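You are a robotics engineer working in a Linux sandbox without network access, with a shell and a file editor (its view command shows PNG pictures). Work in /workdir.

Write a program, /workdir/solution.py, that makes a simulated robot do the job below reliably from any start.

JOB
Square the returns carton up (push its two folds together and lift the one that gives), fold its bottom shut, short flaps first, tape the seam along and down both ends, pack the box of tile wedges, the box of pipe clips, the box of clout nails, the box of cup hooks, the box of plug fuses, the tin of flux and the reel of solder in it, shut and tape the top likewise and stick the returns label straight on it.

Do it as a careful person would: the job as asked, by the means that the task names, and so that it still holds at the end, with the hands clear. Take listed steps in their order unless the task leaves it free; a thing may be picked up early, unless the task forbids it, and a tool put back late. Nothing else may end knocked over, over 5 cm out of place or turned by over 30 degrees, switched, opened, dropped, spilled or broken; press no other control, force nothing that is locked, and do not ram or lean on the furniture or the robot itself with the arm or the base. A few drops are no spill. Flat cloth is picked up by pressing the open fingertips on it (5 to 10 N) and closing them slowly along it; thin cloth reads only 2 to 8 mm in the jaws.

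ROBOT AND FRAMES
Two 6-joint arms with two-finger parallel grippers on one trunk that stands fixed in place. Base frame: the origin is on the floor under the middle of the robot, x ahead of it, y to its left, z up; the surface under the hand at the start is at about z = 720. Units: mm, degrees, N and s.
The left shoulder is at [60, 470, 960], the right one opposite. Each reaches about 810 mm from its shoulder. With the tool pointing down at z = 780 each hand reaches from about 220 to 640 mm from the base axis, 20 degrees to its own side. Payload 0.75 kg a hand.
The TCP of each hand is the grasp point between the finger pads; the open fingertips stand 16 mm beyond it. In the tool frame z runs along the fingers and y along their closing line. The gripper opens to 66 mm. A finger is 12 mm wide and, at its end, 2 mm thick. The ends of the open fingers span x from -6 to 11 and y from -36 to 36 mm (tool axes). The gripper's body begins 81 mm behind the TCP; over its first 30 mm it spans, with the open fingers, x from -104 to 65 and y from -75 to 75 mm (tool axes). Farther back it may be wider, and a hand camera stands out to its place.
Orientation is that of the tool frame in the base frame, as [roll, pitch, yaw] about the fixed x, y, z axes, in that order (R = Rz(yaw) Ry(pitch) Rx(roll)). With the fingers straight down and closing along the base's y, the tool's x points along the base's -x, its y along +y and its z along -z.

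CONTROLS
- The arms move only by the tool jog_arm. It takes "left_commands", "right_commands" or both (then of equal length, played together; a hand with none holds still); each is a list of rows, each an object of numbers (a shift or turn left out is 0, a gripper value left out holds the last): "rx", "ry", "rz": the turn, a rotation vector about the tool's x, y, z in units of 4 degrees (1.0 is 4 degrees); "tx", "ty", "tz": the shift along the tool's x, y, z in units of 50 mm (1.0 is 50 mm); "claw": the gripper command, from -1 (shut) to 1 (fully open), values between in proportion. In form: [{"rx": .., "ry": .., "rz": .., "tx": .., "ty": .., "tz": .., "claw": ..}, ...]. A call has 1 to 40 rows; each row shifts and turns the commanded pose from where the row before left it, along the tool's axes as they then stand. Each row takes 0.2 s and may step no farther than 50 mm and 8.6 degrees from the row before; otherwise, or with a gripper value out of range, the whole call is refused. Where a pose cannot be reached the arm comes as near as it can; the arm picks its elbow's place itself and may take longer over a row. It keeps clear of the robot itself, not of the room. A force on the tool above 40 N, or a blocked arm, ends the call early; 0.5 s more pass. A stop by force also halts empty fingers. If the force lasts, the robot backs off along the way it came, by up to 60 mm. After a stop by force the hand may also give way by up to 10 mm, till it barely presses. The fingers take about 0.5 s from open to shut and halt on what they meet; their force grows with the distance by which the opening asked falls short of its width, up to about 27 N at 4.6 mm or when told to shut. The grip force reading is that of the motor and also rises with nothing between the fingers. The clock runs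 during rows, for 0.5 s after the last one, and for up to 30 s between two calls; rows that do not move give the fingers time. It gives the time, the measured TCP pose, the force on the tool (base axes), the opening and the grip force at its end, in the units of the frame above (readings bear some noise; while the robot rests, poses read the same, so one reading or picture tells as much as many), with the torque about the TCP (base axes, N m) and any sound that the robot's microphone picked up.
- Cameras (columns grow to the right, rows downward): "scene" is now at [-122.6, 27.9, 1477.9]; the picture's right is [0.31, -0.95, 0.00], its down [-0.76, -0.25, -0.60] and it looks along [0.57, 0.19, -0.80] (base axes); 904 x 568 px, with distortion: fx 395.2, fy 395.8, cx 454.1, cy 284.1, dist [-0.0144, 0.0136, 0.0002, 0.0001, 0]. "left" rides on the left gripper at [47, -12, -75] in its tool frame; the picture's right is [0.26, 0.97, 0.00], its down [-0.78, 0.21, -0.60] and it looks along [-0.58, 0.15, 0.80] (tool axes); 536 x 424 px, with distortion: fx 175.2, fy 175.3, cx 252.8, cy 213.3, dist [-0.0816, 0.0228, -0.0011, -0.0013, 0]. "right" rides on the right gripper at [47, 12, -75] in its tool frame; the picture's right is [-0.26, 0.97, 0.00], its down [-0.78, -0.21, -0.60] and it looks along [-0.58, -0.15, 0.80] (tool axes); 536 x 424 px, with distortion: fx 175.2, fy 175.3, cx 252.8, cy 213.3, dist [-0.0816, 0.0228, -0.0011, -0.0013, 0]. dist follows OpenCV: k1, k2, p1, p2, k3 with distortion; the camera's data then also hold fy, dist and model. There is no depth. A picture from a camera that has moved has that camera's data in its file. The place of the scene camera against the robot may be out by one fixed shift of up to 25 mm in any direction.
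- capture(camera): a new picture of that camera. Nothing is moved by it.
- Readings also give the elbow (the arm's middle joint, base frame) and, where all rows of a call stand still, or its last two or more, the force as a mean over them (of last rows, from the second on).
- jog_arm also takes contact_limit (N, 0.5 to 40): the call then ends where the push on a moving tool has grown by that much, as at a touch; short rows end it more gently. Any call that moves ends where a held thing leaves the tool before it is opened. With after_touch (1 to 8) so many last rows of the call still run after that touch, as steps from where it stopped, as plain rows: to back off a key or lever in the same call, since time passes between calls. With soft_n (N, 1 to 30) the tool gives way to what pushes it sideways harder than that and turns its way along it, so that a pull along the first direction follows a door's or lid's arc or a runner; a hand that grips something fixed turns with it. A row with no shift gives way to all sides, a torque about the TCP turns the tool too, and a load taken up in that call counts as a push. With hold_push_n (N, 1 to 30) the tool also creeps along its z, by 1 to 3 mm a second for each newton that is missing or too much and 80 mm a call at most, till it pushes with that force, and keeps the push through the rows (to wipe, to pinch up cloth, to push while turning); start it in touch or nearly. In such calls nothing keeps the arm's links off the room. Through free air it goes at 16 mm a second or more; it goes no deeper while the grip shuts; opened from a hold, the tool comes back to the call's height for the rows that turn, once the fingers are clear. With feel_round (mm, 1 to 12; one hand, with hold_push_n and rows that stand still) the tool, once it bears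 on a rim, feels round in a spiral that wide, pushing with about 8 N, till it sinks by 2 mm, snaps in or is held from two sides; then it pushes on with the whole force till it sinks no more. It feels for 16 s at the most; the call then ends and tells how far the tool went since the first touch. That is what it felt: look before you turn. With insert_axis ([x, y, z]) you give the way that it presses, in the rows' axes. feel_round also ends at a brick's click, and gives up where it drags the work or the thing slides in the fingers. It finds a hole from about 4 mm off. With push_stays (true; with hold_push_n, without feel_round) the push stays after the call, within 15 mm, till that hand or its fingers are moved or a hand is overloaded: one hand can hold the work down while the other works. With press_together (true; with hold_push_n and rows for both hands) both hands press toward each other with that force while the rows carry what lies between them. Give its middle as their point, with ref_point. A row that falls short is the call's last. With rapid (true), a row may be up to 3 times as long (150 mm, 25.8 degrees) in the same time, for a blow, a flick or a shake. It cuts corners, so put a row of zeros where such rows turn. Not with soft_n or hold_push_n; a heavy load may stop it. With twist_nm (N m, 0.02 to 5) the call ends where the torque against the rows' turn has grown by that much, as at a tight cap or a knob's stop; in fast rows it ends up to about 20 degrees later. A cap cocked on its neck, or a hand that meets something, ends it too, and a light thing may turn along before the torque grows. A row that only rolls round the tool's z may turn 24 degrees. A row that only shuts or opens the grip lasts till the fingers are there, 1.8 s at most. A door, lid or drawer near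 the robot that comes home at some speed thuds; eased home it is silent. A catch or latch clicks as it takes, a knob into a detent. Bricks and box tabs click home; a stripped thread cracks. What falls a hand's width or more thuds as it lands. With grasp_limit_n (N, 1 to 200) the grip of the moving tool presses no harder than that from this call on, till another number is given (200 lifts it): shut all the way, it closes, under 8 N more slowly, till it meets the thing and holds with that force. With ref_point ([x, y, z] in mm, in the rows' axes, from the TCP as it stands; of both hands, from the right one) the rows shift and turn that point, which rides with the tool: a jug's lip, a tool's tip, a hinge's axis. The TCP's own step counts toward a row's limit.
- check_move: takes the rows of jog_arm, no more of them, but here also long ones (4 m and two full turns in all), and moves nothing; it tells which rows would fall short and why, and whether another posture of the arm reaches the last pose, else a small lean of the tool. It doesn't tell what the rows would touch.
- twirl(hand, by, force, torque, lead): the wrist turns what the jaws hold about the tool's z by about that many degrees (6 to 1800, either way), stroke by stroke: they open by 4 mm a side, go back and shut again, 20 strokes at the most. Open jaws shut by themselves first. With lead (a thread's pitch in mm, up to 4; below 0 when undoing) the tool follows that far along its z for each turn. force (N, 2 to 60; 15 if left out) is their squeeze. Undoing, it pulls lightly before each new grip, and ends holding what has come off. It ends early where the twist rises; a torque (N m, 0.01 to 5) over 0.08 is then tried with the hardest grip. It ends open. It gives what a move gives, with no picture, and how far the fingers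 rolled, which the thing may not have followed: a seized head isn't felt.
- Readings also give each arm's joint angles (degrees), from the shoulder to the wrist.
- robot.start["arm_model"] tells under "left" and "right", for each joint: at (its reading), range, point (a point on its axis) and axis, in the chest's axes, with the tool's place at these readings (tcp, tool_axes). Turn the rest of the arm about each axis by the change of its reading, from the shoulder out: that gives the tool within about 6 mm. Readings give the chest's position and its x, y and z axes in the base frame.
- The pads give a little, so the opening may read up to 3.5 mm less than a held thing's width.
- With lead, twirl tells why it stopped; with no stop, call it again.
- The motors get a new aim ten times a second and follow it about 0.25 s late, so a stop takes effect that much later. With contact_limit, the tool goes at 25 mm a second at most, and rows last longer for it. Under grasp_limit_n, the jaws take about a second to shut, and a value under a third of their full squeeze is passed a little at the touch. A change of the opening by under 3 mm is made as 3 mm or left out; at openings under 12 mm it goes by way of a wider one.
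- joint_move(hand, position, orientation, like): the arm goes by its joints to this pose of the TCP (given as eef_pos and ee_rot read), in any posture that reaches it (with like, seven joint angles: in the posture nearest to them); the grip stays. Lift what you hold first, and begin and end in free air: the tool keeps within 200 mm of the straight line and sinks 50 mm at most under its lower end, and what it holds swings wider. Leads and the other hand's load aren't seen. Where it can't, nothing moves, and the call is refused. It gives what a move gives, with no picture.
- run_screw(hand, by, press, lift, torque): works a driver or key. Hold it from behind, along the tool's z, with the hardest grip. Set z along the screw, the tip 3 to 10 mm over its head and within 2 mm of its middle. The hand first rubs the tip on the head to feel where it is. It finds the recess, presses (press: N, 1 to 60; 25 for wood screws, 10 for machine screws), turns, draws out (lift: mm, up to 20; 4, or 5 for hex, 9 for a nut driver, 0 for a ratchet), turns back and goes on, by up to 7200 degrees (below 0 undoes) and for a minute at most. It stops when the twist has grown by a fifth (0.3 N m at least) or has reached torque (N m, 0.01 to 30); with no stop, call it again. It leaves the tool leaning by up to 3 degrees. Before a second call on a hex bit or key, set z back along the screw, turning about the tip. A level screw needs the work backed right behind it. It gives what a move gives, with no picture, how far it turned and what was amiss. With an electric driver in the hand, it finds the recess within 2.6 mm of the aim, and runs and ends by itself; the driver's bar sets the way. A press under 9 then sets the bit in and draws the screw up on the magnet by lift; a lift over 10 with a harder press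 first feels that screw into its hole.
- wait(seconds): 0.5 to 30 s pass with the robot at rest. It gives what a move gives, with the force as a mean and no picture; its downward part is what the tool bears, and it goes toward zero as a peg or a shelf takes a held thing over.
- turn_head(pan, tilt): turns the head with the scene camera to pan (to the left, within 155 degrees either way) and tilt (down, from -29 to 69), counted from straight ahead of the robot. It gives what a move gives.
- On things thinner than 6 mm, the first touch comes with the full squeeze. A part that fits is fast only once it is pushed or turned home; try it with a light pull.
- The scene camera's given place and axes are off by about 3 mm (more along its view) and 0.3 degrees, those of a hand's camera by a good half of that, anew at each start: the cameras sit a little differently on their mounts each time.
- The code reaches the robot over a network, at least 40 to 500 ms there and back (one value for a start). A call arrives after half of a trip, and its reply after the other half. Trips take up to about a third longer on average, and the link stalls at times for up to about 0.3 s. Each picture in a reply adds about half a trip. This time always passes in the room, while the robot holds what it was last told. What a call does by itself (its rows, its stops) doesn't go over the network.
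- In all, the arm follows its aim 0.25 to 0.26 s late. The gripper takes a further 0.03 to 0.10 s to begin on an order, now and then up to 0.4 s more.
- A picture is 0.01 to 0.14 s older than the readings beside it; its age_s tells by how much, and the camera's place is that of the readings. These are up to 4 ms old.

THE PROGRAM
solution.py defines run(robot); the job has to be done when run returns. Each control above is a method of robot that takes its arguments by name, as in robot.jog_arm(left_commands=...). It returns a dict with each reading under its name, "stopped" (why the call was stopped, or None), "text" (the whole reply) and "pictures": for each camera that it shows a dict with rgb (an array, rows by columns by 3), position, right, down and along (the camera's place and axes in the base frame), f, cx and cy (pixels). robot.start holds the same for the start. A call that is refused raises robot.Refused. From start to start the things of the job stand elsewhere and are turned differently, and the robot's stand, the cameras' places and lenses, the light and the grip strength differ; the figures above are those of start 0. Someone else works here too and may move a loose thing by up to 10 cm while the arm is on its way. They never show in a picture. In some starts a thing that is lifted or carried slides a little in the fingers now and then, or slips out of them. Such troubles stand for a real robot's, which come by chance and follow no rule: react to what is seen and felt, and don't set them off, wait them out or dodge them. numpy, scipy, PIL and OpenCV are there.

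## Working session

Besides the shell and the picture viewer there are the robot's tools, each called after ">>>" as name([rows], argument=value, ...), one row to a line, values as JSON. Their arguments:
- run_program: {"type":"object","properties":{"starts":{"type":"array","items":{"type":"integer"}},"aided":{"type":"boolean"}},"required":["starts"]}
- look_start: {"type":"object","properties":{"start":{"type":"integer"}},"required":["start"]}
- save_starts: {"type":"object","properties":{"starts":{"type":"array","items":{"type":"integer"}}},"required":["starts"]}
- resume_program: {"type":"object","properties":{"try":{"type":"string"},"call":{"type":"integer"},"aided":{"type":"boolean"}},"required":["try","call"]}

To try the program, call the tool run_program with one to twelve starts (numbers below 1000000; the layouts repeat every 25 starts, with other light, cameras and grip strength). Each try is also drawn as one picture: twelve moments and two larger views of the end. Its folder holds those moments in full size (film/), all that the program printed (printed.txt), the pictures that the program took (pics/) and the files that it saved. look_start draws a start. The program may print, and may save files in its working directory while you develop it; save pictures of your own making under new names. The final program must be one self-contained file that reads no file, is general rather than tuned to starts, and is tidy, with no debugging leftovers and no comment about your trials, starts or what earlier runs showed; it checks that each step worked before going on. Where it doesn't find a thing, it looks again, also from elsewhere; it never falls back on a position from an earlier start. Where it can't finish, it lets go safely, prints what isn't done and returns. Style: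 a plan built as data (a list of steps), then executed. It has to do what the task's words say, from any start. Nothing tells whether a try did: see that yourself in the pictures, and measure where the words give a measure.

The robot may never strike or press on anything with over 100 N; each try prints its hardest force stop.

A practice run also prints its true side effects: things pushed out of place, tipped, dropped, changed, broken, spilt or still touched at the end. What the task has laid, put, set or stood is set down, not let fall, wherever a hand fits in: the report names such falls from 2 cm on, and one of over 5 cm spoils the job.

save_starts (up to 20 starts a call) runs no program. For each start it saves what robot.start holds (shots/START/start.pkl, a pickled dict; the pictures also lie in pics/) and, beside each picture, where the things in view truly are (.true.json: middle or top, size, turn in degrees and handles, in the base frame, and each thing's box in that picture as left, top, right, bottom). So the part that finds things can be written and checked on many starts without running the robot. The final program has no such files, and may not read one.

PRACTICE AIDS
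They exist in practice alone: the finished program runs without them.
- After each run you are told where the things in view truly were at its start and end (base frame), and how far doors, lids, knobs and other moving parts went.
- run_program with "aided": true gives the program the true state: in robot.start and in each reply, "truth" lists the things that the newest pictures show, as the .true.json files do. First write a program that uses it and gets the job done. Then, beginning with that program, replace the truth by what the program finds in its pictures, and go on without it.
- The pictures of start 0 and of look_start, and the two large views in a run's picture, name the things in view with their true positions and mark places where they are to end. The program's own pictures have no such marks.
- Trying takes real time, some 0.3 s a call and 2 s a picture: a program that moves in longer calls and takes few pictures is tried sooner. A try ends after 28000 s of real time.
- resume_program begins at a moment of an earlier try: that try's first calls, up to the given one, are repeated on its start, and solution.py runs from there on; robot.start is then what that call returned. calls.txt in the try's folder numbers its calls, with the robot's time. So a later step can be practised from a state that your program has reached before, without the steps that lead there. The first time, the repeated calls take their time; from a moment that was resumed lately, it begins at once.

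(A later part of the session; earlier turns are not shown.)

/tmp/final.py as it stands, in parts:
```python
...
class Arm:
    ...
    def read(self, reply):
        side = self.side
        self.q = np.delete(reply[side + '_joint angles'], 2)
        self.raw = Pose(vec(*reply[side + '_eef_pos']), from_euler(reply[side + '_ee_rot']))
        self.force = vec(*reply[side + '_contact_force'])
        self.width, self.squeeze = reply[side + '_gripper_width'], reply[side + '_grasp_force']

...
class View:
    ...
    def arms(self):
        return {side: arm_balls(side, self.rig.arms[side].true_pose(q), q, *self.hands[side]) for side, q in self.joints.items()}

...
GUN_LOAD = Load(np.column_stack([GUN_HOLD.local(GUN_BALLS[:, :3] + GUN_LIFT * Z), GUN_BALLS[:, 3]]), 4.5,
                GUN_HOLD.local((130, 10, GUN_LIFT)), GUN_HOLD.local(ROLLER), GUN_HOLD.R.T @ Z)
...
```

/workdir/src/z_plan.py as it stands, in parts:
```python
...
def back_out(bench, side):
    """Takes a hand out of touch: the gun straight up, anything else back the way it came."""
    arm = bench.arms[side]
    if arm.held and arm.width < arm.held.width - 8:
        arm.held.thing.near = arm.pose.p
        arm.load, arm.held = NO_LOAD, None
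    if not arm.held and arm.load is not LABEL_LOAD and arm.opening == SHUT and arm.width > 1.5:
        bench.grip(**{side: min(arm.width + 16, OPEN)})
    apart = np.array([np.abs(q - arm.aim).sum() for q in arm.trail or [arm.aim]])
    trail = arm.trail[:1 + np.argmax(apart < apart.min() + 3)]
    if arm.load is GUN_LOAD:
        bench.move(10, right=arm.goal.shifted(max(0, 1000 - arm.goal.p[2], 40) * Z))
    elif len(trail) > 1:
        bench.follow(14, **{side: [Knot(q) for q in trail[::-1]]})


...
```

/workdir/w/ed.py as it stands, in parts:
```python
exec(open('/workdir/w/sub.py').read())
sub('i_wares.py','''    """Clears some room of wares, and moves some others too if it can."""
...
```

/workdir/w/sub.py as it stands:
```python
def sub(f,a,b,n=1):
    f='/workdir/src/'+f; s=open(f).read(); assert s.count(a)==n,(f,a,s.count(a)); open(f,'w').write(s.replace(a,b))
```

```bash
cd /workdir; sed -n 95,279p src/d_space.py
```

```text
def route(side, start, goal, room):
    """Joint angles to pass on a way from start to goal. room(q) tells the arm's clearance."""
    ends = min(room(start), 25) - 1, min(room(goal), 25) - 1

    def length(a, b):
        return norm((a - b) * (6, 5, 4, 2, 2, 1))

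    def clear(a, b):
        fractions = np.linspace(0, 1, 2 + int(length(a, b) / 14))
        path = (a + f * (b - a) for f in sorted(fractions, key=lambda v: (v * 7.3) % 1))
        return all(room(q) >= min(25, ends[0] + length(q, start) / 8, ends[1] + length(q, goal) / 8) for q in path)

    if clear(start, goal):
        return [goal]
    random = np.random.default_rng(0)
    f = random.uniform(-0.1, 1.1, (900, 1)) + random.normal(0, 0.2, (900, 6))
    vias = start + f * (goal - start) + random.normal((0, -12, -8, 0, 0, 0), (20, 18, 18, 15, 25, 10), (900, 6))
    vias = sorted((q for q in vias if margin(q) > 6 and q[2] > 25), key=lambda q: length(start, q) + length(q, goal))
    out, back = [], []
    for via in vias:
        if room(via) < 30 or links(side, via).tool.p[0] < 120:
            continue
        reached, leads_on = clear(start, via), clear(via, goal)
        if reached and leads_on:
            return [via, goal]
        for pair in [(via, b) for b in back[:6]] * reached + [(a, via) for a in out[:6]] * leads_on:
            if clear(*pair):
                return [*pair, goal]
        out += [via] * reached
        back += [via] * leads_on
    raise OutOfReach(f'the {side} hand finds no free way')


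def strain(q):
    """How near joint angles come to their limits, to a straight elbow and to a straight wrist."""
    spare, elbow = margin(q), np.nan_to_num(q[..., 2]) - UPPER_BEND
    cost = np.maximum(0, 1 - spare / 12) + 2 * np.maximum(0, 1 - elbow / 40) ** 2
    cost += 0.5 * np.maximum(0, 1 - np.abs(np.nan_to_num(q[..., 4])) / 15)
    return np.where((spare < 2.5) | (elbow < 14), np.inf, cost)


Station = namedtuple('Station', 'poses opening push avoid touch cost', defaults=(NO_PUSH, (), (), 0.0))
Path = namedtuple('Path', 'side knots picks cost room')


def picked(stations, picks):
    return [s._replace(poses=Pose(s.poses.p[picks], s.poses.R[picks]), cost=0.0) for s in stations]


class Pilot(Rig):
    """The robot, with a sense of the room that its arms need."""

    def balls(self, side, q=None, opening=None, load=None):
        arm = self.arms[side]
        q = arm.aim if q is None else q
        return arm_balls(side, arm.true_pose(q), q, arm.opening if opening is None else opening, load or arm.load)

    def swept(self, side, knots=(Knot(None),), load=None):
        """The room that an arm takes as it stands, or at all of some knots."""
        return joined(*(coarse(self.balls(side, knot.q, knot.opening, load)) for knot in knots))

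    def room_at(self, side, station, picks, q, load, partner):
        balls = arm_balls(side, Pose(station.poses.p[picks], station.poses.R[picks]), q, station.opening, load)
        body = Balls(balls.centres[:, -len(PALM) - len(LIMB_RADII):], balls.radii[-len(PALM) - len(LIMB_RADII):])
        shunned = Block(SLAB.pose.shifted(-1.5 * station.push), SLAB.half + 6)
        gaps = [gap_to_blocks(balls, [*station.avoid, SLAB, shunned]), gap_to_blocks(body, [*station.touch, TOP])]
        return np.min(gaps if partner is None else [*gaps, gap_between(balls, partner) - 15], 0)

    def commanded_gap(self, side, station, q):
        """The gap to the other arm as the robot checks it: uncalibrated, and with the command ahead of a pushing hand."""
        mate, lever = self.arms[other(side)], np.cross(Z, station.poses.p[0] - SHOULDER[side])
        tools = stack([links(side, a).tool for a in q]).shifted(lever * (lever @ station.push) / (1000 * STIFFNESS[0]))
        return gap_between(arm_balls(side, tools, q, station.opening, NO_LOAD),
                           arm_balls(mate.side, mate.sent, mate.order, mate.opening, NO_LOAD))

    def costs(self, side, stations, want, turn, stay, load, partners):
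        """Dynamic programming over the stations' poses and both wrist postures."""
        arm, total, before, trail = self.arms[side], None, None, []
        for station, partner in zip(stations, partners):
            count = len(station.poses.p)
            q, axes = arm.options(station.poses).reshape(-1, 6), np.tile(station.poses.R.reshape(-1, 9), (2, 1))
            own = (strain(q).reshape(2, -1) + station.cost).ravel()
            live = np.flatnonzero(own < np.inf)
            if total is None:
                apart = np.abs(q[live] - arm.aim)
                reach, came = 0.02 * apart.sum(1) + np.where(stay & (apart.max(1) > 40), np.inf, 0), live
            else:
                was, was_q, was_axes = before
                barred = distance.cdist(q[live], was_q, 'chebyshev') > 40
                if turn is None:
                    barred |= live[:, None] % count != was % count
                else:
                    barred |= axes[live] @ was_axes.T < 1 + 2 * cos_sin(turn)[0]
                step = np.where(barred, np.inf, total + 0.04 * distance.cdist(q[live], was_q))
                reach, came = step.min(1), step.argmin(1)
            keep = reach < np.inf
            if not keep.any():
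                raise OutOfReach(f'the {side} hand cannot reach {station.poses.p[0].round()}')
            live, reach, came = live[keep], reach[keep], came[keep]
            picks, back = np.unique(live % count, return_inverse=True)
            room = self.room_at(side, station, picks, q[picks], load, partner)[back]
            if partner is not None and station.push[:2].any():
                room = np.minimum(room, self.commanded_gap(side, station, q[live]))
            keep = room > 0
            if not keep.any():
                raise OutOfReach(f'the {side} hand finds no room at {station.poses.p[0].round()}')
            live, room = live[keep], room[keep]
            total = reach[keep] + own[live] + 4 * np.maximum(0, 1 - room / want) ** 2
            before = live, q[live], axes[live]
            trail.append((live % count, q[live], came[keep], room))
        return total, trail

    def plan(self, side, stations, want=12, turn=None, stay=False, load=None, beside=None):
        """The best path that takes one pose from each station.

        The whole arm keeps clear of a station's blocks to avoid, and all but the fingers and their load of those to
        touch, if it can by want mm. From station to station the tool turns by turn degrees at most; without turn it
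        takes the same pick at all of them. With stay the path begins near the present joint angles. The other arm
        takes the room that beside lists, station by station (None for none), or else stands as it does."""
        partners = beside or [self.swept(other(side))]
        partners = partners + partners[-1:] * len(stations)
        total, trail = self.costs(side, stations, want, turn, stay, load or self.arms[side].load, partners)
        at, knots, picks, room = total.argmin(), [], [], math.inf
        for station, (pick, q, came, gap) in zip(stations[::-1], trail[::-1]):
            knots.insert(0, Knot(q[at], station.opening, station.push))
            picks.insert(0, pick[at])
            room, at = min(room, gap[at]), came[at]
        return Path(side, knots, picks, total.min() / len(stations), room)

    def rate(self, side, stations, want=12, beside=None):
        """For each pick, the cost of the path that takes it at all stations; infinite where there is none."""
        rates = np.full(len(stations[0].poses.p), np.inf)
        try:
            total, trail = self.costs(side, stations, want, None, False, NO_LOAD, [beside] * len(stations))
        except OutOfReach:
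            return rates
        np.minimum.at(rates, trail[-1][0], total / len(stations))
        return rates

    def plan_both(self, left, right, **how):
        """Paths that both hands pass side by side, station by station."""
        stations = {'left': left, 'right': right}
        for side in SIDES:
            first = self.plan(side, stations[side], beside=[None], **how)
            taken = [self.swept(side, [knot]) for knot in first.knots]
            try:
                second = self.plan(other(side), stations[other(side)], beside=taken, **how)
            except OutOfReach:
                if side == SIDES[-1]:
                    raise
                continue
            return sorted((first, second), key=lambda path: path.side)

    def travel(self, side, goal, blocks):
        """Takes an arm through free air to the given joint angles."""
        arm, partner = self.arms[side], self.swept(other(side))
        if np.abs(goal - arm.aim).max() < 0.1:
            return

        def room(q):
            balls = self.balls(side, q)
            if arm.load.up is not None and (arm.true_pose(q).R @ arm.load.up)[2] < -0.25:
                return -1
            return min(gap_to_blocks(balls, [*blocks, *FURNITURE]), gap_between(balls, partner) - 15)

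        step, turn = (25, 4) if arm.load.weight else (40, 7)
        self.follow(step, turn, **{side: [Knot(q) for q in route(side, arm.aim, goal, room)]})
        arm.trail = [goal]
        arm.learn()

    def approach(self, path, blocks):
        """Brings a hand to the beginning of its path."""
        side, (q, opening, _) = path.side, path.knots[0]
        self.travel(side, q, blocks)
        if opening != self.arms[side].opening:
            self.grip(**{side: opening})

    def tread(self, paths, first, end, step, turn=6):
        """Takes hands along a part of their paths, side by side."""
        self.follow(step, turn, **{path.side: path.knots[first:end] for path in paths})

    def retreat(self, *paths):
        """Takes hands back along their paths without pushing."""
        self.follow(14, **{path.side: slack(path.knots[::-1]) for path in paths})
```

```bash
cd /workdir; cat src/i_wares.py
```

```text
# ---------------------------------------------------------------- handling the wares

LEANS = range(-10, 46, 5)
PLUMB = frame(-Z, x=X)
FLOOR = 2 * BOARD
RISE = Z + 0.35 * X  # up from the table, and clear of the robot's slab
Grasp = namedtuple('Grasp', 'cost side take give')
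Slot = namedtuple('Slot', 'enter x y z')
Held = namedtuple('Held', 'thing tool home width')


def ground(box, margin):
    """Balls that cover the table under a block and a margin round it."""
    ticks = [np.linspace(-half, half, 2 + int(half / 12)) for half in box.half]
    points = np.unique(np.round((box.pose @ family(*ticks))[:, :2] / 12), axis=0) * 12
    return Balls(np.column_stack([points, np.full(len(points), TABLE + 18)]), np.full(len(points), margin + 6.0))


def room_of(bench, *paths):
    """The room near the table that the arms take on some paths."""
    centres, radii = joined(*(bench.swept(path.side, path.knots) for path in paths))
    low = centres[:, 2] - radii < TABLE + 50
    return Balls(centres[low], radii[low] + 8)


def lies_in(room, ware, pose=None):
    return len(room.radii) > 0 and gap_to_blocks(room, ware.blocks(pose)) < 0


def tips_on(ware, point, R):
    """Tool poses with the fingertips on a point of a ware's axis.

    On a round ware leaning fingers go on beyond it, to meet its rim at the widest; else it would slip out ahead."""
    beyond = ware.round * (ware.size[2] - 5 - ware.grip)
    return tips_at(point + beyond * (Z - R[..., 2] / R[..., 2:, 2]), R)


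def rim_of(ware):
    """The middles of six balls of 10 mm radius that line a ware's footprint."""
    return family((-1, 0, 1), (-1, 1), (0,)) * (ware.size / 2 - 10)


def outstretch(side, point):
    return norm((point - SHOULDER[side])[:2])


def table_stations(side, ware, pose, blocks):
    """The way down to a ware on the table, for each lean of the hand and each way of turning it.

    For a hand that leans much the way slants too, which spares the shoulder and leads out from under an overhang."""
    ways = family(LEANS, range(0, 360, 15), (0,)) if ware.round else family(LEANS, (0, 180), range(-16, 17, 8))
    R = np.array([pose.R @ rot_z(yaw) @ rot_x(tilt) @ rot_y(lean) @ PLUMB for lean, yaw, tilt in ways])
    grip, cost = pose @ (0, 0, ware.grip) + np.abs(ways[:, 2:]) / 4 * Z, np.abs(ways) @ (0.01, 0, 0.1)
    cost += math.inf if outstretch(side, pose.p) > ware.reach else 0
    rise = Z - np.clip((ways[:, :1] - 20) / 25, 0, 1) * R[:, :, 2] * (X + Y)
    lifted = pose @ (rim_of(ware) + ware.size[2] * Z) + 40 * rise[:, None]
    cost += 4 * (gap_to_blocks(Balls(lifted, np.full(6, 7)), blocks) < 0)
    return [Station(tips_on(ware, grip + up * rise, R), ware.opening, NO_PUSH, blocks, (), cost) for up in (90, 45, 20, 0)]


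def slot_stations(ware, carton, slot):
    """The way down into a slot of the carton, along it and a little up again."""
    leans, tilts, yaws = family(LEANS, range(-24, 25, 4), range(-20, 21, 10) if ware.round else (-4, 0, 4)).T
    R = np.array([carton.pose.R @ rot_z(yaw) @ rot_x(tilt) @ rot_y(lean) @ PLUMB for lean, tilt, yaw in zip(leans, tilts, yaws)])
    tilts = np.radians(np.abs(tilts))
    grip = (ware.grip * np.cos(tilts) + ware.size[1] / 2 * np.sin(tilts))[:, None] * Z
    way = [(slot.enter, z) for z in (205, 150, 100, slot.z + 30, slot.z + 5)] + [(slot.x, slot.z + up) for up in (4, 0, 28)]
    return [Station(tips_on(ware, carton.pose @ (x, slot.y, z) + grip, R), ware.size[1] + 6, NO_PUSH, carton.blocks(), (),
                    tilts + np.abs(yaws) / 100) for x, z in way]


def free_slots(bench, ware):
    """Where a ware may go: two rows of two boxes, pushed to the far end, and on them the small box and the round things.

    That leaves the near end free for bending its flap in."""
    number, before = bench.wares.index(ware), [w for w in bench.wares if w.slot]
    rows = [row for row in (1, -1) if number not in (1, 3, 6) or not bench.wares[number - 1].slot
            or bench.wares[number - 1].slot.y * row < 0]
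    if number < 4:
        return [Slot(*((-45, -55), (32, 9))[number // 2], 38 * row, FLOOR) for row in rows]
    below = {row: [w.size[2] for w in before[:4] if w.slot.y * row > 0] or [34, 32] for row in rows}
    if number == 4:
        return [Slot(-40, -55, 32 * row, FLOOR + below[row][0]) for row in rows]
    return [Slot(0, 0, 32 * row, FLOOR + below[row][-1] + 2) for row in rows]


class Choices:
    """Stations with their cost for one hand, by the hand's lean."""

    def __init__(self, bench, side, stations):
        self.side, self.stations = side, stations
        self.rates = bench.rate(side, stations).reshape(len(LEANS), -1)
        self.best = self.rates.min(1)

    def at(self, lean):
        return picked(self.stations, [lean * self.rates.shape[1] + self.rates[lean].argmin()])

    def to(self, give):
        """The best grasp that serves both these stations and others."""
        lean = (self.best + give.best).argmin()
        return Grasp(self.best[lean] + give.best[lean], self.side, self.at(lean), give.at(lean))


class Packing:
    """The ways of putting a ware into the carton from places on the table."""

    def __init__(self, bench, ware, carton):
        self.bench, self.ware, self.blocks = bench, ware, bench.things(ware) + [carton.body(FLAP)]
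        self.gives = [(slot, Choices(bench, side, slot_stations(ware, carton, slot)))
                      for side in SIDES for slot in free_slots(bench, ware)]

    def takes(self, pose):
        return {side: Choices(self.bench, side, table_stations(side, self.ware, pose, self.blocks)) for side in SIDES}

    def best(self, pose):
        """The best grasp from a pose, and its slot."""
        takes = self.takes(pose)
        return min(((takes[give.side].to(give), slot) for slot, give in self.gives), key=lambda pair: pair[0].cost)


def parking_places(bench, ware, side, room):
    """Poses on the known table that are clear of some room and of other things.

    Those come first that are handy and spoil few of the others."""
    spots = family(*(np.arange(a + 28, b - 27, 18) for a, b in zip(bench.low, bench.high)), (TABLE + 18,))
    out = np.linalg.norm(spots[:, :2] - SHOULDER[side][:2], axis=1)
    spots, out = spots[out < 700], out[out < 700]
    poses, costs, rim = [], [], np.vstack([rim_of(ware) + up * Z for up in (ware.size[2] - 28, 50)])
    for turn in (0,) if ware.round else (0, 30, -30, 60, -60, 90):
        R = np.array([rot_z(heading(spot - SHOULDER[side]) + turn) for spot in spots])
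        balls = Balls(spots[:, None] + rim @ R.swapaxes(1, 2), np.full(len(rim), 10.0))
        gap = gap_to_blocks(balls, [*bench.obstacles(ware), block(WORLD, (0, -900, 0), (200, 900, 900))])
        inside = (distance.cdist(balls.centres.reshape(-1, 3), room.centres) < room.radii + 18).any(1)
        free = (gap > 11) & ~inside.reshape(len(spots), -1).any(1)
        cost = np.abs(out - 420) / 3 + np.interp(gap, (11, 24, 40), (150, 16, 0)) + abs(turn) / 3 - spots[:, 1] * SIGN[side] / 8
        poses += [Pose(spot - 18 * Z, axes) for spot, axes in zip(spots[free], R[free])]
        costs += list(cost[free])
    spots = np.reshape([pose.p for pose in poses], (-1, 3))
    spoilt = (distance.cdist(spots, spots) < 85).sum(1) / max(len(poses), 1)
    return [poses[i] for i in np.argsort(costs + 250 * spoilt)]


def park(bench, ware, packing, room):
    """Moves a ware out of some room, to a place from which it can be packed. Tells whether there was a way."""
    blocks, found = bench.obstacles(ware), []
    for side in SIDES:
        take = Choices(bench, side, table_stations(side, ware, ware.pose, blocks))
        if take.best.min() == math.inf:
            continue
        places = parking_places(bench, ware, side, room)
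        for pose in places[:20] + places[20::max(1, len(places) // 40)]:
            grasp = take.to(Choices(bench, side, table_stations(side, ware, pose, blocks)))
            cost = grasp.cost < math.inf and grasp.cost + packing.best(pose)[0].cost
            if cost and cost < math.inf:
                found.append((cost + 0.05 * len(found), grasp, pose))
            if len(found) >= 6:
                break
        if found:
            _, grasp, pose = min(found, key=lambda row: row[0])
            convey(bench, ware, grasp, pose)
            ware.shifted = True
            bench.review()
            return True
    return False


def awkwardness(side, point):
    """How far a spot of the table lies beyond a hand's easy reach, or too close to the robot's slab."""
    return max(outstretch(side, point) - 540, 0) + 2 * max(270 - point[0], 0)


def drag(bench, ware, room):
    """Draws a ware to where it is easier to grip, with the fingertips pressed on it. Tells whether it could."""
    plans, radius, fixed = [], norm(ware.size[:2]) / 2 - 5, bench.fixtures() + [bench.carton.hull()]
    tightest = min(gap_to_blocks(Balls(ware.pose @ [(0, 0, 18)], vec(radius)), fixed), 0)
    for side, bearing, length in itertools.product(SIDES, range(0, 360, 15), range(30, 151, 20)):
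        shift = length * rot_z(bearing)[:, 0]
        end = ware.pose.shifted(shift)
        before, after = (awkwardness(side, pose.p) for pose in (ware.pose, end))
        lane = Balls(ware.pose @ (0, 0, 18) + np.linspace(0.2, 1, 9)[:, None] * shift, np.full(9, radius))
        on_top = np.all(end.p[:2] > bench.low + 25) and end.p[1] < bench.high[1] - 25
        if after + 25 < before < 220 and on_top and gap_to_blocks(lane, fixed) > tightest:
            blockers = [w for w in bench.loose(ware) if lies_in(lane, w)]
            cost = max(after, 40) + length / 5 + 150 * len(blockers) + 40 * lies_in(room, ware, end)
            plans.append((cost, side, shift, lane, blockers))
    for _, side, shift, lane, blockers in sorted(plans, key=lambda row: row[0])[:12]:
        ways = family(range(-30, 31, 15), range(10, 51, 5), (0, 90, 180, 270))
        R = np.array([rot_z(heading(SHOULDER[side] - ware.pose.p) + yaw) @ rot_y(lean) @ PLUMB @ rot_z(roll)
                      for yaw, lean, roll in ways])
        spot, press = ware.pose @ (0, 0, ware.size[2]), 2.5 * unit(shift) - 6 * Z
        way = [(50 * Z, NO_PUSH), (15 * Z, NO_PUSH), (3 * Z, -6 * Z), *((3 * Z + f * shift, press) for f in (0.3, 0.65, 1)),
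               (15 * Z + shift, NO_PUSH), (50 * Z + shift, NO_PUSH)]
        blocks, cost = bench.obstacles(ware), ways[:, 1] / 60 + ways[:, 2] % 180 / 300
        try:
            path = bench.plan(side, [Station(tips_at(spot + d, R), SHUT, push, blocks, (), cost) for d, push in way])
        except OutOfReach:
            continue
        if blockers:
            return clear(bench, joined(room, lane), blockers)
        bench.rest(other(side))
        bench.reach_for(path)
        bench.follow(7, **{side: path.knots[1:]})
        ware.pose, ware.near, ware.shifted = None, ware.pose.p + shift / 2, True
        bench.review()
        return True
    return False


def clear(bench, room, wares):
    """Moves some wares to places outside some room. Tells whether it moved any."""
    upright = isinstance(bench.carton, Carton) and bench.carton.top == UPRIGHT
    site = bench.carton if upright else Carton(work_sites(bench)[1], UPRIGHT)
    room = joined(room, bench.reserved)
    for means in (lambda w: park(bench, w, Packing(bench, w, site), room), lambda w: drag(bench, w, room)):
        if any(means(ware) for ware in sorted(wares, key=lambda w: w.reach)):
            return True
    return False


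def make_room(bench, room, also=()):
    """Clears some room of wares, and moves some others once too if it can."""
    for _ in range(16):
        wares = [ware for ware in bench.loose() if lies_in(room, ware) or ware in also and not ware.shifted]
        if not wares:
            return
        if not clear(bench, room, wares):
            break
    if any(lies_in(room, ware) for ware in wares):
        raise Trouble('a ware cannot be moved out of the way')


def with_room(bench, planner):
    """The paths that a planner finds among given blocks. Wares that leave it none are moved first."""
    try:
        return planner(bench.things())
    except OutOfReach:
        make_room(bench, room_of(bench, *planner(bench.fixtures())))
        return planner(bench.things())


def pick_up(bench, ware, grasp):
    """Lifts a ware off the table. If it proves too heavy so far out, it is let go and its reach is cut down."""
    side, arm, before = grasp.side, bench.arms[grasp.side], ware.pose
    bench.rest(other(side))
    bench.reach_for(bench.plan(side, grasp.take))
    ware.pose = bench.confirm(ware, bench.capture(side))
    change = Pose(ware.pose.p - before.p, np.eye(3)) if ware.round else ware.pose @ before.inverse()
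    down = bench.plan(side, [s._replace(poses=change @ s.poses, avoid=()) for s in grasp.take], stay=True).knots
    bench.follow(12, **{side: down})
    if arm.pose.p[2] < arm.goal.p[2] + 14:
        bench.grip(**{side: SHUT})
    if abs(arm.width - ware.size[1]) > 9:
        ware.lose()
        raise Trouble(f'the grip has missed the {ware.name}')
    rims = ware.pose @ np.vstack([rim_of(ware) + up * Z for up in (10, ware.size[2] - 10)])
    arm.load = Load(np.column_stack([arm.goal.local(rims), np.full(len(rims), 12)]), 1.5, TIP * Z, TIP * Z, None)
    arm.held, ware.pose = Held(ware, arm.goal, ware.pose, arm.width), None
    bench.follow(12, **{side: slack(down[-2:0:-1])})
    if arm.pose.p[2] < arm.goal.p[2] - 30:
        bench.follow(12, **{side: slack(down[-1:])})
        ware.near, ware.reach, arm.load, arm.held = before.p, outstretch(side, before.p) - 30, NO_LOAD, None
        raise Trouble(f'the {ware.name} is too heavy to lift from there')
    bench.follow(12, **{side: slack(down[:1])})


def convey(bench, ware, grasp, place):
    """Picks a ware up and sets it down in a Slot or at a pose on the table."""
    side, arm, release = grasp.side, bench.arms[grasp.side], len(grasp.give) - isinstance(place, Slot)
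    pick_up(bench, ware, grasp)
    knots = slack(bench.plan(side, grasp.give, load=NO_LOAD).knots)
    bench.travel(side, knots[0].q, bench.obstacles())
    bench.follow(10, **{side: knots[1:release]})
    miss = arm.pose.p - arm.goal.p
    if arm.width < ware.size[1] - 9 or norm(miss) > 16:
        raise Trouble(f'the {ware.name} has not got to its place')
    if isinstance(place, Slot):
        ware.slot, ware.pose = place, arm.held.home
    else:
        ware.pose = on_table(*place.p[:2], yaw_of(arm.goal @ arm.held.tool.inverse() @ arm.held.home))
    arm.load, arm.held = NO_LOAD, None
    bench.grip(**{side: ware.size[1] + 8})
    bench.follow(14, **{side: knots[release:] + knots[2::-1]})


def pack(bench, number):
    ware = bench.wares[number]
    if ware.slot:
        return
    keep_site(bench, 1)
    for _ in range(5):
        packing = Packing(bench, ware, bench.carton)
        grasp, slot = packing.best(ware.pose)
        if grasp.cost < 6:
            break
        if park(bench, ware, packing, bench.reserved) or grasp.cost == math.inf and free_up(bench, ware):
            continue
        break
    if grasp.cost == math.inf:
        raise Trouble(f'no hand can bring the {ware.name} into the carton')
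    convey(bench, ware, grasp, slot)


def free_up(bench, ware):
    """Makes a ware easier to take, by moving its neighbours away or else drawing it nearer. Tells whether it could."""
    fixed = bench.fixtures() + [bench.carton.hull()]
    for side in SIDES:
        try:
            path = bench.plan(side, table_stations(side, ware, ware.pose, fixed), beside=[None])
        except OutOfReach:
            continue
        room = room_of(bench, path)
        if clear(bench, room, [w for w in bench.loose(ware) if lies_in(room, w)]):
            return True
    return drag(bench, ware, bench.reserved)


def check_packed(bench, number):
    """The ware was felt in the jaws down to its slot. It must also have left its place on the table."""
    ware = bench.wares[number]
    if sure(bench.sight(ware, [bench.review()])):
        ware.slot = None
        raise Trouble(f'the {ware.name} still lies on the table')


def swivelled(tool, shift, opening, blocks=()):
    """A shifted tool pose that may swivel a little, to keep the wrist off its straight posture."""
    yaws = vec(0, 3, -3, 6, -6)
    return Station(stack([Pose(tool.p + shift, rot_z(yaw) @ tool.R) for yaw in yaws]), opening, NO_PUSH, blocks, (), np.abs(yaws) / 5)


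def put_back(bench, side):
    """Sets what a hand holds down where it belongs."""
    arm = bench.arms[side]
    thing, tool, home, width = arm.held
    opening = min(width + 28, OPEN)
    down = [swivelled(tool, up * RISE, SHUT) for up in (80, 55, 30, 15, 0)]
    away = [swivelled(tool, f * (65 * Z - 15 * tool.R[:, 2]), opening) for f in (0.25, 0.5, 0.75, 1)]
    path = bench.plan(side, down + away, load=NO_LOAD)
    bench.reach_for(path)
    bench.tread([path], 1, 5, 6)
    arm.load, arm.held, thing.pose = NO_LOAD, None, home
    bench.tread([path], 4, 5, 6)
    bench.grip(**{side: opening})
    bench.tread([path], 5, None, 10)
```

```bash
cd /workdir; cat > w/e1.py <<'EOF'
exec(open('/workdir/w/sub.py').read())
sub('z_plan.py','''    """Takes a hand out of touch: the gun straight up, anything else back the way it came."""
    arm = bench.arms[side]
''','''    """Takes a hand out of touch: straight up if it has or had the gun, else back the way it came."""
    arm = bench.arms[side]
    with_gun = arm.load is GUN_LOAD
''')
sub('z_plan.py','''    if arm.load is GUN_LOAD:
        bench.move''','''    if with_gun:
        bench.move''')
EOF
python3 w/e1.py; ls; ls tries | tail -5; cat w/lg.sh; V=zzz W=200 w/lg.sh 113:219 18 | head -70
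```

```text
old
pics
runs
shots
solution.py
src
start0
w
x
#!/bin/bash
# lg.sh RUN[:START] [STEP]
IFS=: read a b <<< "$1"
R=$(ls -d /workdir/runs/$(printf %03d $a)_start${b:-*} | tail -1)
sed -E 's/ (bbf|btf|fbf|ftf|lbf|ltf|rbf|rtf)=-?[01]\b//g; s/ w0//g; s/ r[01] / /g; s/ t0//; s/  +/ /g; s/; the commanded pose.*//' $R/log.txt | awk -v s="$2" '/^== /{on=($2==s)} s==""||on' | grep -v "${V:-travel\|feel_t\|back_out\|grip [LR]\|^ \[[0-9]*[slr]\]$}" | cut -c1-${W:-170}
== 18 stick the label on n=427 t=1314 cpu=99
428 travel R 314,-473,1051 e 2,1,-1 F 3,0,1 w66
 [429s] C 450,20,772 y-28 t90 btf=90 bw=92
 carton 416,-59,152 -> 416,-59,152 q0.87
430 travel R 474,-403,861 e 0,2,-1 F 1,0,2 w66
431 grip R 474,-404,860 e -1,1,-2 F 0,-1,2 w24
 [432r]
 hand sees returns label q0.71 584,-373,16 -> 602,-365,8 err 8,2,-7
433 peel_label R 490,-379,805 e -2,0,-2 F -1,1,3 w24
434 peel_label R 545,-372,806 e 0,0,-1 F -3,-1,2 w24
435 grip R 544,-372,802 e -1,1,-5 F -11,-2,2 w8
436 peel_label R 495,-379,924 e -1,1,-3 F 4,0,-3
437 travel R 355,-76,923 e -3,3,3 F -2,-4,1
438 stick_label R 346,-68,843 e -1,5,4 F 1,4,7 w1
439 grip R 345,-69,841 e -1,4,2 F 1,2,4 w12
440 stick_label R 307,-51,874 e -1,1,1 F 1,1,-2 w12
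441 travel R 312,-474,1050 e 0,0,-2 F 3,-2,0 w12
 [442s] C 449,20,772 y-28 t90 btf=90 bw=92
 carton 416,-59,152 -> 415,-60,152 q0.85
 label -4,44,5 q0.82ls: cannot access 'tries': No such file or directory
```

```bash
cd /workdir; cat src/dev.py; cat src/f_looks.py | sed -n 1,85p
```

```text
# ======== DEV ONLY
import pickle,base64,time,traceback,io,sys
I_=lambda v:','.join('%d'%round(x) for x in v)
P_=lambda P:I_([*P.p[:2],yaw_of(P)])
def getcal(s): return [s.left.zero,s.left.base,s.left.mount,s.right.zero,s.right.base,s.right.mount,s.head_shift,s.head_mount]
class PK(pickle.Pickler):
    def persistent_id(s,o):
        if isinstance(o,type) and globals().get(o.__name__) is o and o.__module__==Pose.__module__: return o.__name__
        if isinstance(o,Thing): return 'thing:'+o.name
        if isinstance(o,Load):
            for n in('NO_LOAD','GUN_LOAD','LABEL_LOAD'):
                if o is globals()[n]: return n
class UPK(pickle.Unpickler):
    def persistent_load(s,n): return type('F',(),{'__new__':lambda *a:None}) if n=='Fit' else s.things[n[6:]] if n.startswith('thing:') else globals()[n]
class Dev(Bench):
    def __init__(s,robot):
        s.n=0; s.snd=[]; s.log=open('log.txt','w'); s.T={}; s.last=robot.start; s.tag=''; s.first=0
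        if not RESUME: Bench.__init__(s,robot); return
        class R: start=None
        u=UPK(io.BytesIO(base64.b64decode(RESUME))); last=pickle.load(io.BytesIO(base64.b64decode(RESUME0))); R.start=last; Bench.__init__(s,R); s.robot=robot
        u.things={t.name:t for t in(s.gun,s.label,*s.wares)}; st=u.load()
        for h in SIDES: s.arms[h].__dict__.update(st['arms'][h].__dict__)
        for n,d in st['things'].items(): u.things[n].__dict__.update(d)
        s.__dict__.update(st['own']); s.last=last
    def keep(s,i):
        s.first=i; skip=('robot','log','texts','arms','left','right','wares','gun','label','last','lastfit')
        st=dict(arms=s.arms,things={t.name:{k:v for k,v in t.__dict__.items() if k in('pose','slot','last')} for t in(s.gun,s.label,*s.wares)},own={k:v for k,v in s.__dict__.items() if k not in skip})
        f=io.BytesIO(); PK(f).dump(st); pickle.dump((s.n,f.getvalue(),pickle.dumps(s.plain())),open(f'state{i:02d}.pk','wb'))
    def plain(s): return {k:v for k,v in s.last.items() if k not in('pictures','truth','arm_model')}
    def say(s,*a): print(*a,file=s.log,flush=True)
    def call(s,control,**k):
        s.n+=1
        try: r=Bench.call(s,control,**k)
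        except s.robot.Refused as e: s.say('   REFUSED',control,str(e)[:200]); raise
        if 'left_eef_pos' in r: s.last=r
        s.snd+=['SHORT '+v[:6]+v[-32:] for k_,v in r.items() if 'out of reach' in k_]
        s.texts=getattr(s,'texts',None) or open('texts.txt','w'); print(s.n,control,{k_:v for k_,v in r.items() if isinstance(v,str) or k_=='stopped'},file=s.texts,flush=True)
        if r.get('heard'): s.snd.append('heard:'+r['heard'][:60])
        if control=='capture':
            for t in r.get('truth') or []: s.T[t['name']]=dict(t,seen=s.n)
            c=k['camera']; pickle.dump(dict(cal=getcal(s),pic=r['pictures'][c],truth=r.get('truth'),read=s.plain(),whites=dict(s.whites)),open(f'c{s.n:03d}_{c}.pkl','wb'))
            o=[]
            for n,t in s.T.items():
                if t['seen']!=s.n or c!='scene': continue
                if n=='returns carton': o.append(f"C {I_(t['centre'])} y{t['yaw']:.0f} t{t['tilt']}")
                elif 'now' in t: o.append(''.join(w[0] for w in n.split()[2:])+f"={t['now']:.0f}")
            s.say(f'   [{s.n}{c[0]}]',*sorted(o))
        return r
    def show(s,hs):
        snd,s.snd=s.snd,[]; f=sys._getframe(2)
        while f.f_code.co_name in('play','follow','tread','move','approach','reach_for','retreat','grip'): f=f.f_back
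        s.say(s.n,s.tag or f.f_code.co_name,*[f"{h[0].upper()} {I_(a.pose.p)} e {I_(a.pose.p-a.goal.p)} r{a.pose.angle_to(a.goal):.0f}{' Q'+I_(a.q-a.aim) if np.abs(a.q-a.aim).max()>8 else ''} F {I_(a.force)} w{a.width:.0f}" for h in hs for a in [s.arms[h]]],*snd); s.tag=''
    def play(s,rows,tries=3):
        try: Bench.play(s,rows,tries)
        except Trouble as e: s.say('   TROUBLE',str(e)[:150]); s.show(list(rows)); raise
        s.show(list(rows))
    def grip(s,**k): Bench.grip(s,**k); s.tag='grip'; s.show(list(k))
    def true(s,th):
        t=s.T.get('red tape gun' if th is s.gun else th.name)
        if not t or not th.pose: return ''
        P=on_table(*t['handles'][0][:2],t['yaw']) if th is s.gun else on_table(*t['centre'][:2],t['yaw']+90*(th is s.label))
        return 'err '+I_([*(th.pose.p-P.p)[:2],wrap(yaw_of(th.pose)-yaw_of(P),1 if getattr(th,'round',0) else 180)])
    def sight(s,*a,**k): s.lastfit=Bench.sight(s,*a,**k); return s.lastfit
    def confirm(s,th,view):
        was=th.pose
        try: return Bench.confirm(s,th,view)
        finally: now,th.pose=th.pose,s.lastfit.pose; s.say('   hand sees',th.name,'q%.2f'%s.lastfit.quality,P_(was),'->',P_(s.lastfit.pose),s.true(th)); th.pose=now
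    def find(s,th,views):
        Bench.find(s,th,views); s.say('   find',th.name,len(views),P_(th.pose)+' q%.2f m%.2f p%.2f'%s.lastfit[2:5],s.true(th))
    def leads(s,th,views,near):
        L=Bench.leads(s,th,views,near)
        if not L or not sure(L[0]): s.say('   leads',th.name,len(views),[P_(f.pose)+' q%.2f m%.2f p%.2f s%.2f'%f[2:6] for f in L[:2]])
        return L
    def sight_carton(s,*a,**k): f=Bench.sight_carton(s,*a,**k); s.say('   carton',P_(s.carton.pose),'->',P_(f.pose),I_(f.shape),'q%.2f'%f.quality); return f
def _wrap(name,tell):
    f=globals()[name]
    def g(*a,**k): r=f(*a,**k); tell(r,*a); return r
    globals()[name]=g
B=[]
_wrap('tape_cover',lambda r,*a:B[0].say('   cover %.2f'%r))
_wrap('stuck_label',lambda r,*a:B[0].say('   label',I_([*B[0].carton.pose.local(r.pose.p)[:2],wrap(yaw_of(r.pose)-yaw_of(B[0].carton.pose),180)]),'q%.2f'%r.quality))
_wrap('calibrate',lambda r,*a:B[0].say('   calibrated',r))
_wrap('sight_tube',lambda r,b:b.say('   tube',P_(b.carton.pose),'%.0f'%b.carton.angle))
def run(robot):
    b=Dev(robot); B[:]=[b]; globals()['print']=lambda *a,**k:(__import__('builtins').print(*a,**k),k or b.say('!!',*a))
    try:
        for i,step in list(enumerate(PLAN))[b.first:LAST+1]:
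            b.keep(i); b.say(f"== {i} {step.words} n={b.n} t={b.last.get('t',0):.0f} cpu={time.process_time():.0f}")
            if ONCE: step=step._replace(tries=ONCE)
            if not carry_out(b,step): print('FAILED at',i); give_up(b); return
        b.keep(i+1); b.say(f"== end n={b.n} t={b.last.get('t',0):.0f} cpu={time.process_time():.0f}"); print('done')
    except Exception: b.say(traceback.format_exc()[-900:]); print('CRASH',traceback.format_exc()[-200:])
_wrap('feel_table',lambda r,b,p:b.say('   felt',p.side,np.round(b.arms[p.side].base,1)))
def resync(b):
    for a in b.arms.values(): a.read(b.robot.start); a.restart(); a.opening=a.width if a.width>3 else 0
    b.rest()
_take=take_gun
def take_gun(b):
    _take(b); b.capture('scene')


# ---------------------------------------------------------------- what things look like

# A paint is a hue (log red and log blue over green), and ranges of its strength and of its log brightness,
# all against the colour of the table.
Paint = namedtuple('Paint', 'red blue weakest strongest darkest lightest')
PAINTS = {
    'table': Paint(0, 0, 0, 0, -0.55, 0.15), 'grey': Paint(0, 0, 0, 0, -1, 0.5),
    'card': Paint(0.2, -0.29, 0.7, 2.6, -2.4, 0.1), 'tape': Paint(0.4, -0.62, 0.3, 1.3, -1.8, 0.3),
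    'yellow': Paint(0.18, -1, 0.5, 1.4, -1.6, 0), 'blue': Paint(-0.54, 0.52, 0.45, 1.6, -1.9, 0),
    'orange': Paint(0.62, -0.55, 0.6, 1.5, -1.7, 0), 'green': Paint(-0.6, -0.2, 0.4, 1.6, -1.9, 0),
    'purple': Paint(0.23, 0.55, 0.45, 1.5, -2, 0), 'red': Paint(1, -0.03, 0.3, 1.4, -1.8, 0.2)}
PATCHY = ('grey', 'light', 'print', 'yellow', 'blue', 'orange', 'green', 'purple')
# A shade is the log brightness at which it begins, and how much farther it is beyond doubt.
SHADES = {'pale': (-0.18, 0.35), 'print': (-0.35, 0.35), 'light': (-0.5, 0.25),
          'dim': (-0.22, -0.42), 'dark': (-0.5, -0.35), 'sooty': (-0.3, -0.35)}
Part = namedtuple('Part', 'paint points facing', defaults=(None,))


def drum(x, y, radius, zs):
    return np.array([[x + radius * c, y + radius * s, z] for c, s in map(cos_sin, range(0, 360, 20)) for z in zs])


def corners(box):
    return box.pose @ (family((-1, 1), (-1, 1), (-1, 1)) * box.half)


def plate(length, width, z):
    return family((-length / 2, length / 2), (-width / 2, width / 2), (z,))


def box_parts(size, paint):
    """A small box: coloured ends, and a white top and sides with a dark band along them."""
    length, width, top = size
    ends = (-length / 2, length / 2)
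    return [Part(paint, family(ends, (-width / 2, width / 2), (0, top))),
            *(Part(name, family(ends, (s * width / 2,), (f * top, top - f * top)), s * Y)
              for s in (1, -1) for name, f in ((None, 0), ('dim', 0.3))),
            Part(None, plate(length, width, top), Z), Part('pale', plate(length - 4, width - 4, top), Z),
            Part(None, plate(length, 0.52 * width, top), Z), Part('dim', plate(length, 0.4 * width, top), Z)]


def tin_parts(size, paint):
    radius, top = size[0] / 2, size[2]
    return [Part(paint, drum(0, 0, radius, (0, top - 6))), Part(None, drum(0, 0, radius, (top - 6, top))),
            Part('grey', drum(0, 0, radius - 2, (top,))), Part(None, plate(37, 22, top), Z), Part(paint, plate(33, 17, top), Z)]


def reel_parts(size, paint):
    """A reel is told from a shadow by its label and by lighter spots all round it."""
    radius, top = size[0] / 2, size[2]
    return [Part(paint, drum(0, 0, radius, (0, 2))),
            *(Part('light', drum(*(radius + 12) * vec(*cos_sin(bearing)), 6, (0,))) for bearing in range(0, 360, 45)),
            Part(None, drum(0, 0, radius - 3, (2, top - 2))), Part(paint, drum(0, 0, radius, (top - 2, top))),
            Part(None, plate(42, 19, top)), Part('print', plate(38, 14, top))]


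# The gun lies on its side; its axes start on the table under the handle, with x toward the nose.
GUN_LIFT = 29.0
GUN_PARTS = [Part('red', family((-58, 68), (-11, 11), (14, 44))), Part('dim', drum(235, -34, 11, (4, 54))),
             Part('tape', drum(131, 25, 54, (4, 54))), Part(None, drum(131, 25, 53, (54,))),
             Part('red', drum(131, 25, 37, (55,)))]
# The label's axes start under its middle, with x toward the feeder that it stands out from.
LABEL_LIFT = 75.0
LABEL_PARTS = [Part('dark', family((-25, 83), (-59, 59), (0, LABEL_LIFT - 1))), Part('pale', plate(114, 76, LABEL_LIFT), Z),
               Part(None, plate(100, 64, LABEL_LIFT), Z)]


def tube_parts(angle):
    """The carton lying open-ended on its front wall, with its side walls raised by an angle toward -y."""
    c, s = cos_sin(abs(angle))
    ring = np.array([(120, 2), (-120, 2), (-120 - 170 * c - 2 * s, 6 + 170 * s), (120 - 170 * c + 2 * s, 6 + 170 * s)])
    return [Part('card', np.array([(x, y, z + dz) for x in (-reach, reach) for y, z in (ring[i - 1], ring[i]) for dz in (-2, 2)]))
            for i, reach in enumerate((133, 137, 133, 137))]


def carton_parts(top, folds):
    """The standing carton. What it holds, and its label, are left undrawn."""
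    carton = Carton(WORLD, top)
    parts = [Part('card', family((-HALF_LENGTH, HALF_LENGTH), (-HALF_WIDTH, HALF_WIDTH), (0, top - 2)))]
    for flap, fold in folds.items():
        half = HALF_WIDTH - 2 if flap in SHORT else HALF_LENGTH - 1
        parts.append(Part('card', carton.flap(flap, min(fold, 90)) @ family((0,), (-half, half), (0, FLAP - 2))))
    return parts + [Part(None, family((-100, 100), (-68, 68), (25, top)))] * (top == UPRIGHT)
```

```bash
cd /workdir; for r in runs/1[01][0-9]_start*; do [ -f $r/log.txt ] || continue; a=$(grep "hand sees returns label" $r/log.txt | tail -1 | sed 's/ *hand sees returns label//'); [ -z "$a" ] && continue; b=$(grep "find returns label" $r/log.txt | head -1 | sed 's/.*err/err/'); c=$(grep "^   label" $r/log.txt | tail -1); echo "$(basename $r) | $b |$a |$c"; done | tail -70
```

```text
101_start140 | err -11,-3,1 | q0.73 655,-362,15 -> 657,-362,15 err -9,-3,0 |   label -4,42,1 q0.84
101_start141 | err 5,1,1 | q0.79 693,-266,-9 -> 696,-265,-9 err 8,2,0 |   label 3,43,0 q0.87
101_start143 | err 5,6,1 | q0.83 668,-239,1 -> 670,-239,1 err 5,6,1 |   label 1,45,0 q0.89
101_start147 | err 0,2,1 | q0.84 613,-292,1 -> 615,-292,0 err 0,3,0 |   label 4,43,0 q0.88
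104_start137 | err -4,-1,1 | q0.73 689,-280,36 -> 687,-280,36 err -6,-1,1 |   label -2,43,-1 q0.87
104_start140 | err -11,-1,0 | q0.77 656,-360,15 -> 656,-362,14 err -10,-3,-1 |   label -5,43,0 q0.84
104_start141 | err 6,1,1 | q0.82 693,-265,-8 -> 697,-266,-8 err 9,1,1 |   label 5,43,0 q0.86
104_start142 | err 4,-1,0 | q0.82 656,-299,5 -> 657,-297,5 err 3,0,0 |   label 0,44,0 q0.88
104_start143 | err 5,6,0 | q0.82 670,-240,1 -> 670,-240,0 err 5,5,0 |   label 1,42,1 q0.88
104_start144 | err 3,-4,0 | q0.84 583,-366,3 -> 587,-365,3 err 4,-1,0 |   label 2,43,0 q0.85
106_start150 | err -3,-1,-1 | q0.70 707,-231,-10 -> 704,-232,-10 err -4,-2,-1 |   label -9,42,1 q0.87
106_start151 | err -4,3,0 | q0.61 672,-366,-27 -> 672,-366,-27 err -4,3,0 |   label -6,44,1 q0.86
106_start153 | err 0,-3,0 | q0.80 715,-380,-3 -> 715,-381,-3 err -2,-4,0 |   label -1,41,1 q0.75
106_start154 | err -7,0,1 | q0.78 669,-321,35 -> 669,-322,34 err -8,-1,-1 |   label -4,42,2 q0.87
106_start156 | err 11,2,1 | q0.77 648,-262,8 -> 651,-262,8 err 11,2,1 |   label 3,39,1 q0.89
106_start157 | err -5,1,1 | q0.70 610,-394,2 -> 610,-395,0 err -5,0,0 |   label -1,43,2 q0.78
106_start158 | err 2,2,1 | q0.64 671,-412,9 -> 671,-415,7 err 1,0,-1 |   label -5,45,0 q0.85
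106_start159 | err 5,5,1 | q0.79 719,-243,11 -> 719,-243,11 err 5,5,1 |   label 2,41,0 q0.86
107_start152 | err 2,-3,1 | q0.82 713,-272,29 -> 715,-271,29 err 2,-3,0 |   label -1,39,0 q0.88
107_start155 | err 3,2,0 | q0.83 696,-365,-8 -> 697,-365,-8 err 2,3,0 |   label -1,44,0 q0.83
107_start161 | err -4,-2,1 | q0.72 612,-297,0 -> 611,-297,0 err -4,-2,0 |   label -3,41,1 q0.87
107_start162 | err -4,1,2 | q0.73 689,-278,37 -> 688,-278,35 err -5,1,0 |   label -4,43,2 q0.89
107_start163 | err 0,-1,1 | q0.79 622,-389,-1 -> 622,-390,-1 err 0,-2,0 |   label -3,45,0 q0.77
107_start164 | err 4,1,0 | q0.77 636,-311,-16 -> 634,-311,-16 err 2,1,0 |   label -2,45,1 q0.88
107_start168 | err 5,6,0 | q0.16 668,-239,1 -> 670,-239,1 err 5,6,1 |   label 0,44,-1 q0.84
107_start170 | err 2,0,1 | q0.77 713,-249,3 -> 713,-250,3 err 1,-1,0 |   label -3,45,1 q0.85
107_start173 | err 0,-5,0 | q0.87 636,-266,1 -> 639,-266,0 err 1,-5,-1 |   label 4,44,0 q0.87
107_start174 | err -2,1,1 | q0.84 544,-316,33 -> 548,-314,32 err 0,3,0 |   label 2,42,0 q0.85
111_start176 | err -5,1,0 | q0.62 672,-369,-27 -> 671,-369,-27 err -5,0,0 |   label -2,43,0 q0.79
111_start177 | err 1,-3,2 | q0.74 712,-272,30 -> 714,-271,30 err 1,-3,1 |   label 3,41,0 q0.84
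111_start178 | err 0,-4,0 | q0.76 716,-381,-3 -> 713,-381,-4 err -3,-4,-1 |   label -3,44,0 q0.81
111_start179 | err -5,-2,0 | q0.81 671,-323,35 -> 671,-322,35 err -6,-1,0 |   label -4,42,1 q0.86
111_start180 | err 2,0,0 | q0.84 696,-367,-8 -> 698,-367,-8 err 3,1,0 |   label 2,40,1 q0.78
111_start181 | err 11,1,1 | q0.60 649,-264,9 -> 649,-263,8 err 9,1,1 |   label 2,42,0 q0.86
111_start182 | err -7,3,2 | q0.61 609,-392,0 -> 607,-395,-1 err -8,0,-1 |   label -7,41,0 q0.86
111_start183 | err 0,-1,1 | q0.78 671,-415,9 -> 674,-416,8 err 4,-1,0 |   label -1,42,1 q0.74
111_start184 | err 5,5,2 | q0.79 718,-243,11 -> 720,-244,11 err 6,4,1 |   label 4,43,0 q0.82
112_start191 | err 5,3,0 | q0.81 691,-264,-8 -> 697,-265,-8 err 9,2,1 |   label 4,44,0 q0.89
112_start199 | err 0,2,1 | q0.80 546,-315,33 -> 548,-311,33 err 0,6,1 |   label 5,43,0 q0.88
112_start213 | err 1,-3,-1 | q0.77 622,-391,-1 -> 621,-391,-1 err -1,-3,0 |   label -4,41,0 q0.82
112_start215 | err -12,-3,1 | q0.76 655,-362,16 -> 656,-362,15 err -10,-3,0 |   label 0,45,-1 q0.78
112_start218 | err 5,4,1 | q0.84 669,-241,1 -> 670,-241,1 err 5,4,1 |   label -5,43,-1 q0.87
112_start220 | err 2,1,1 | q0.80 715,-248,4 -> 714,-249,3 err 2,0,0 |   label 0,43,0 q0.84
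112_start221 | err -2,-10,-1 | q0.84 708,-268,14 -> 710,-268,12 err -1,-9,-1 |   label 6,44,1 q0.89
112_start222 | err 0,3,1 | q0.82 613,-292,1 -> 614,-292,0 err -1,3,0 |   label -2,44,0 q0.91
112_start223 | err 0,-3,0 | q0.84 636,-267,1 -> 635,-266,0 err -3,-5,-1 |   label 0,45,-1 q0.85
113_start185 | err -2,-5,-1 | q0.81 668,-313,-4 -> 668,-313,-4 err 0,-5,-1 |   label -2,43,0 q0.87
113_start200 | err -2,-1,0 | q0.68 706,-231,-9 -> 704,-230,-9 err -4,0,0 |   label -6,43,0 q0.84
113_start211 | err -4,-2,0 | q0.78 611,-298,0 -> 612,-298,0 err -3,-3,0 |   label -5,42,0 q0.86
113_start212 | err -5,1,1 | q0.75 688,-278,36 -> 687,-278,36 err -6,1,1 |   label -3,44,1 q0.86
113_start214 | err 3,0,0 | q0.79 635,-312,-16 -> 634,-311,-16 err 2,1,0 |   label 2,43,1 q0.85
113_start216 | err 7,1,1 | q0.81 692,-265,-9 -> 694,-266,-9 err 6,1,0 |   label 2,42,0 q0.89
113_start217 | err 4,-1,0 | q0.81 659,-299,6 -> 656,-298,5 err 2,-1,0 |   label -2,43,0 q0.87
113_start219 | err 5,-3,0 | q0.71 584,-373,16 -> 602,-365,8 err 8,2,-7 |   label -4,44,5 q0.83
113_start224 | err 0,3,1 | q0.74 545,-314,32 -> 549,-311,32 err 1,6,0 |   label 3,43,0 q0.84
113_start243 | err 4,5,1 | q0.85 667,-240,1 -> 668,-239,1 err 3,6,1 |   label -3,45,0 q0.87
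113_start245 | err 4,1,1 | q0.77 716,-248,4 -> 713,-249,3 err 1,0,0 |   label -6,45,-1 q0.85
113_start248 | err -2,-5,0 | q0.82 634,-266,0 -> 637,-269,0 err -1,-8,-1 |   label 2,42,0 q0.87
```

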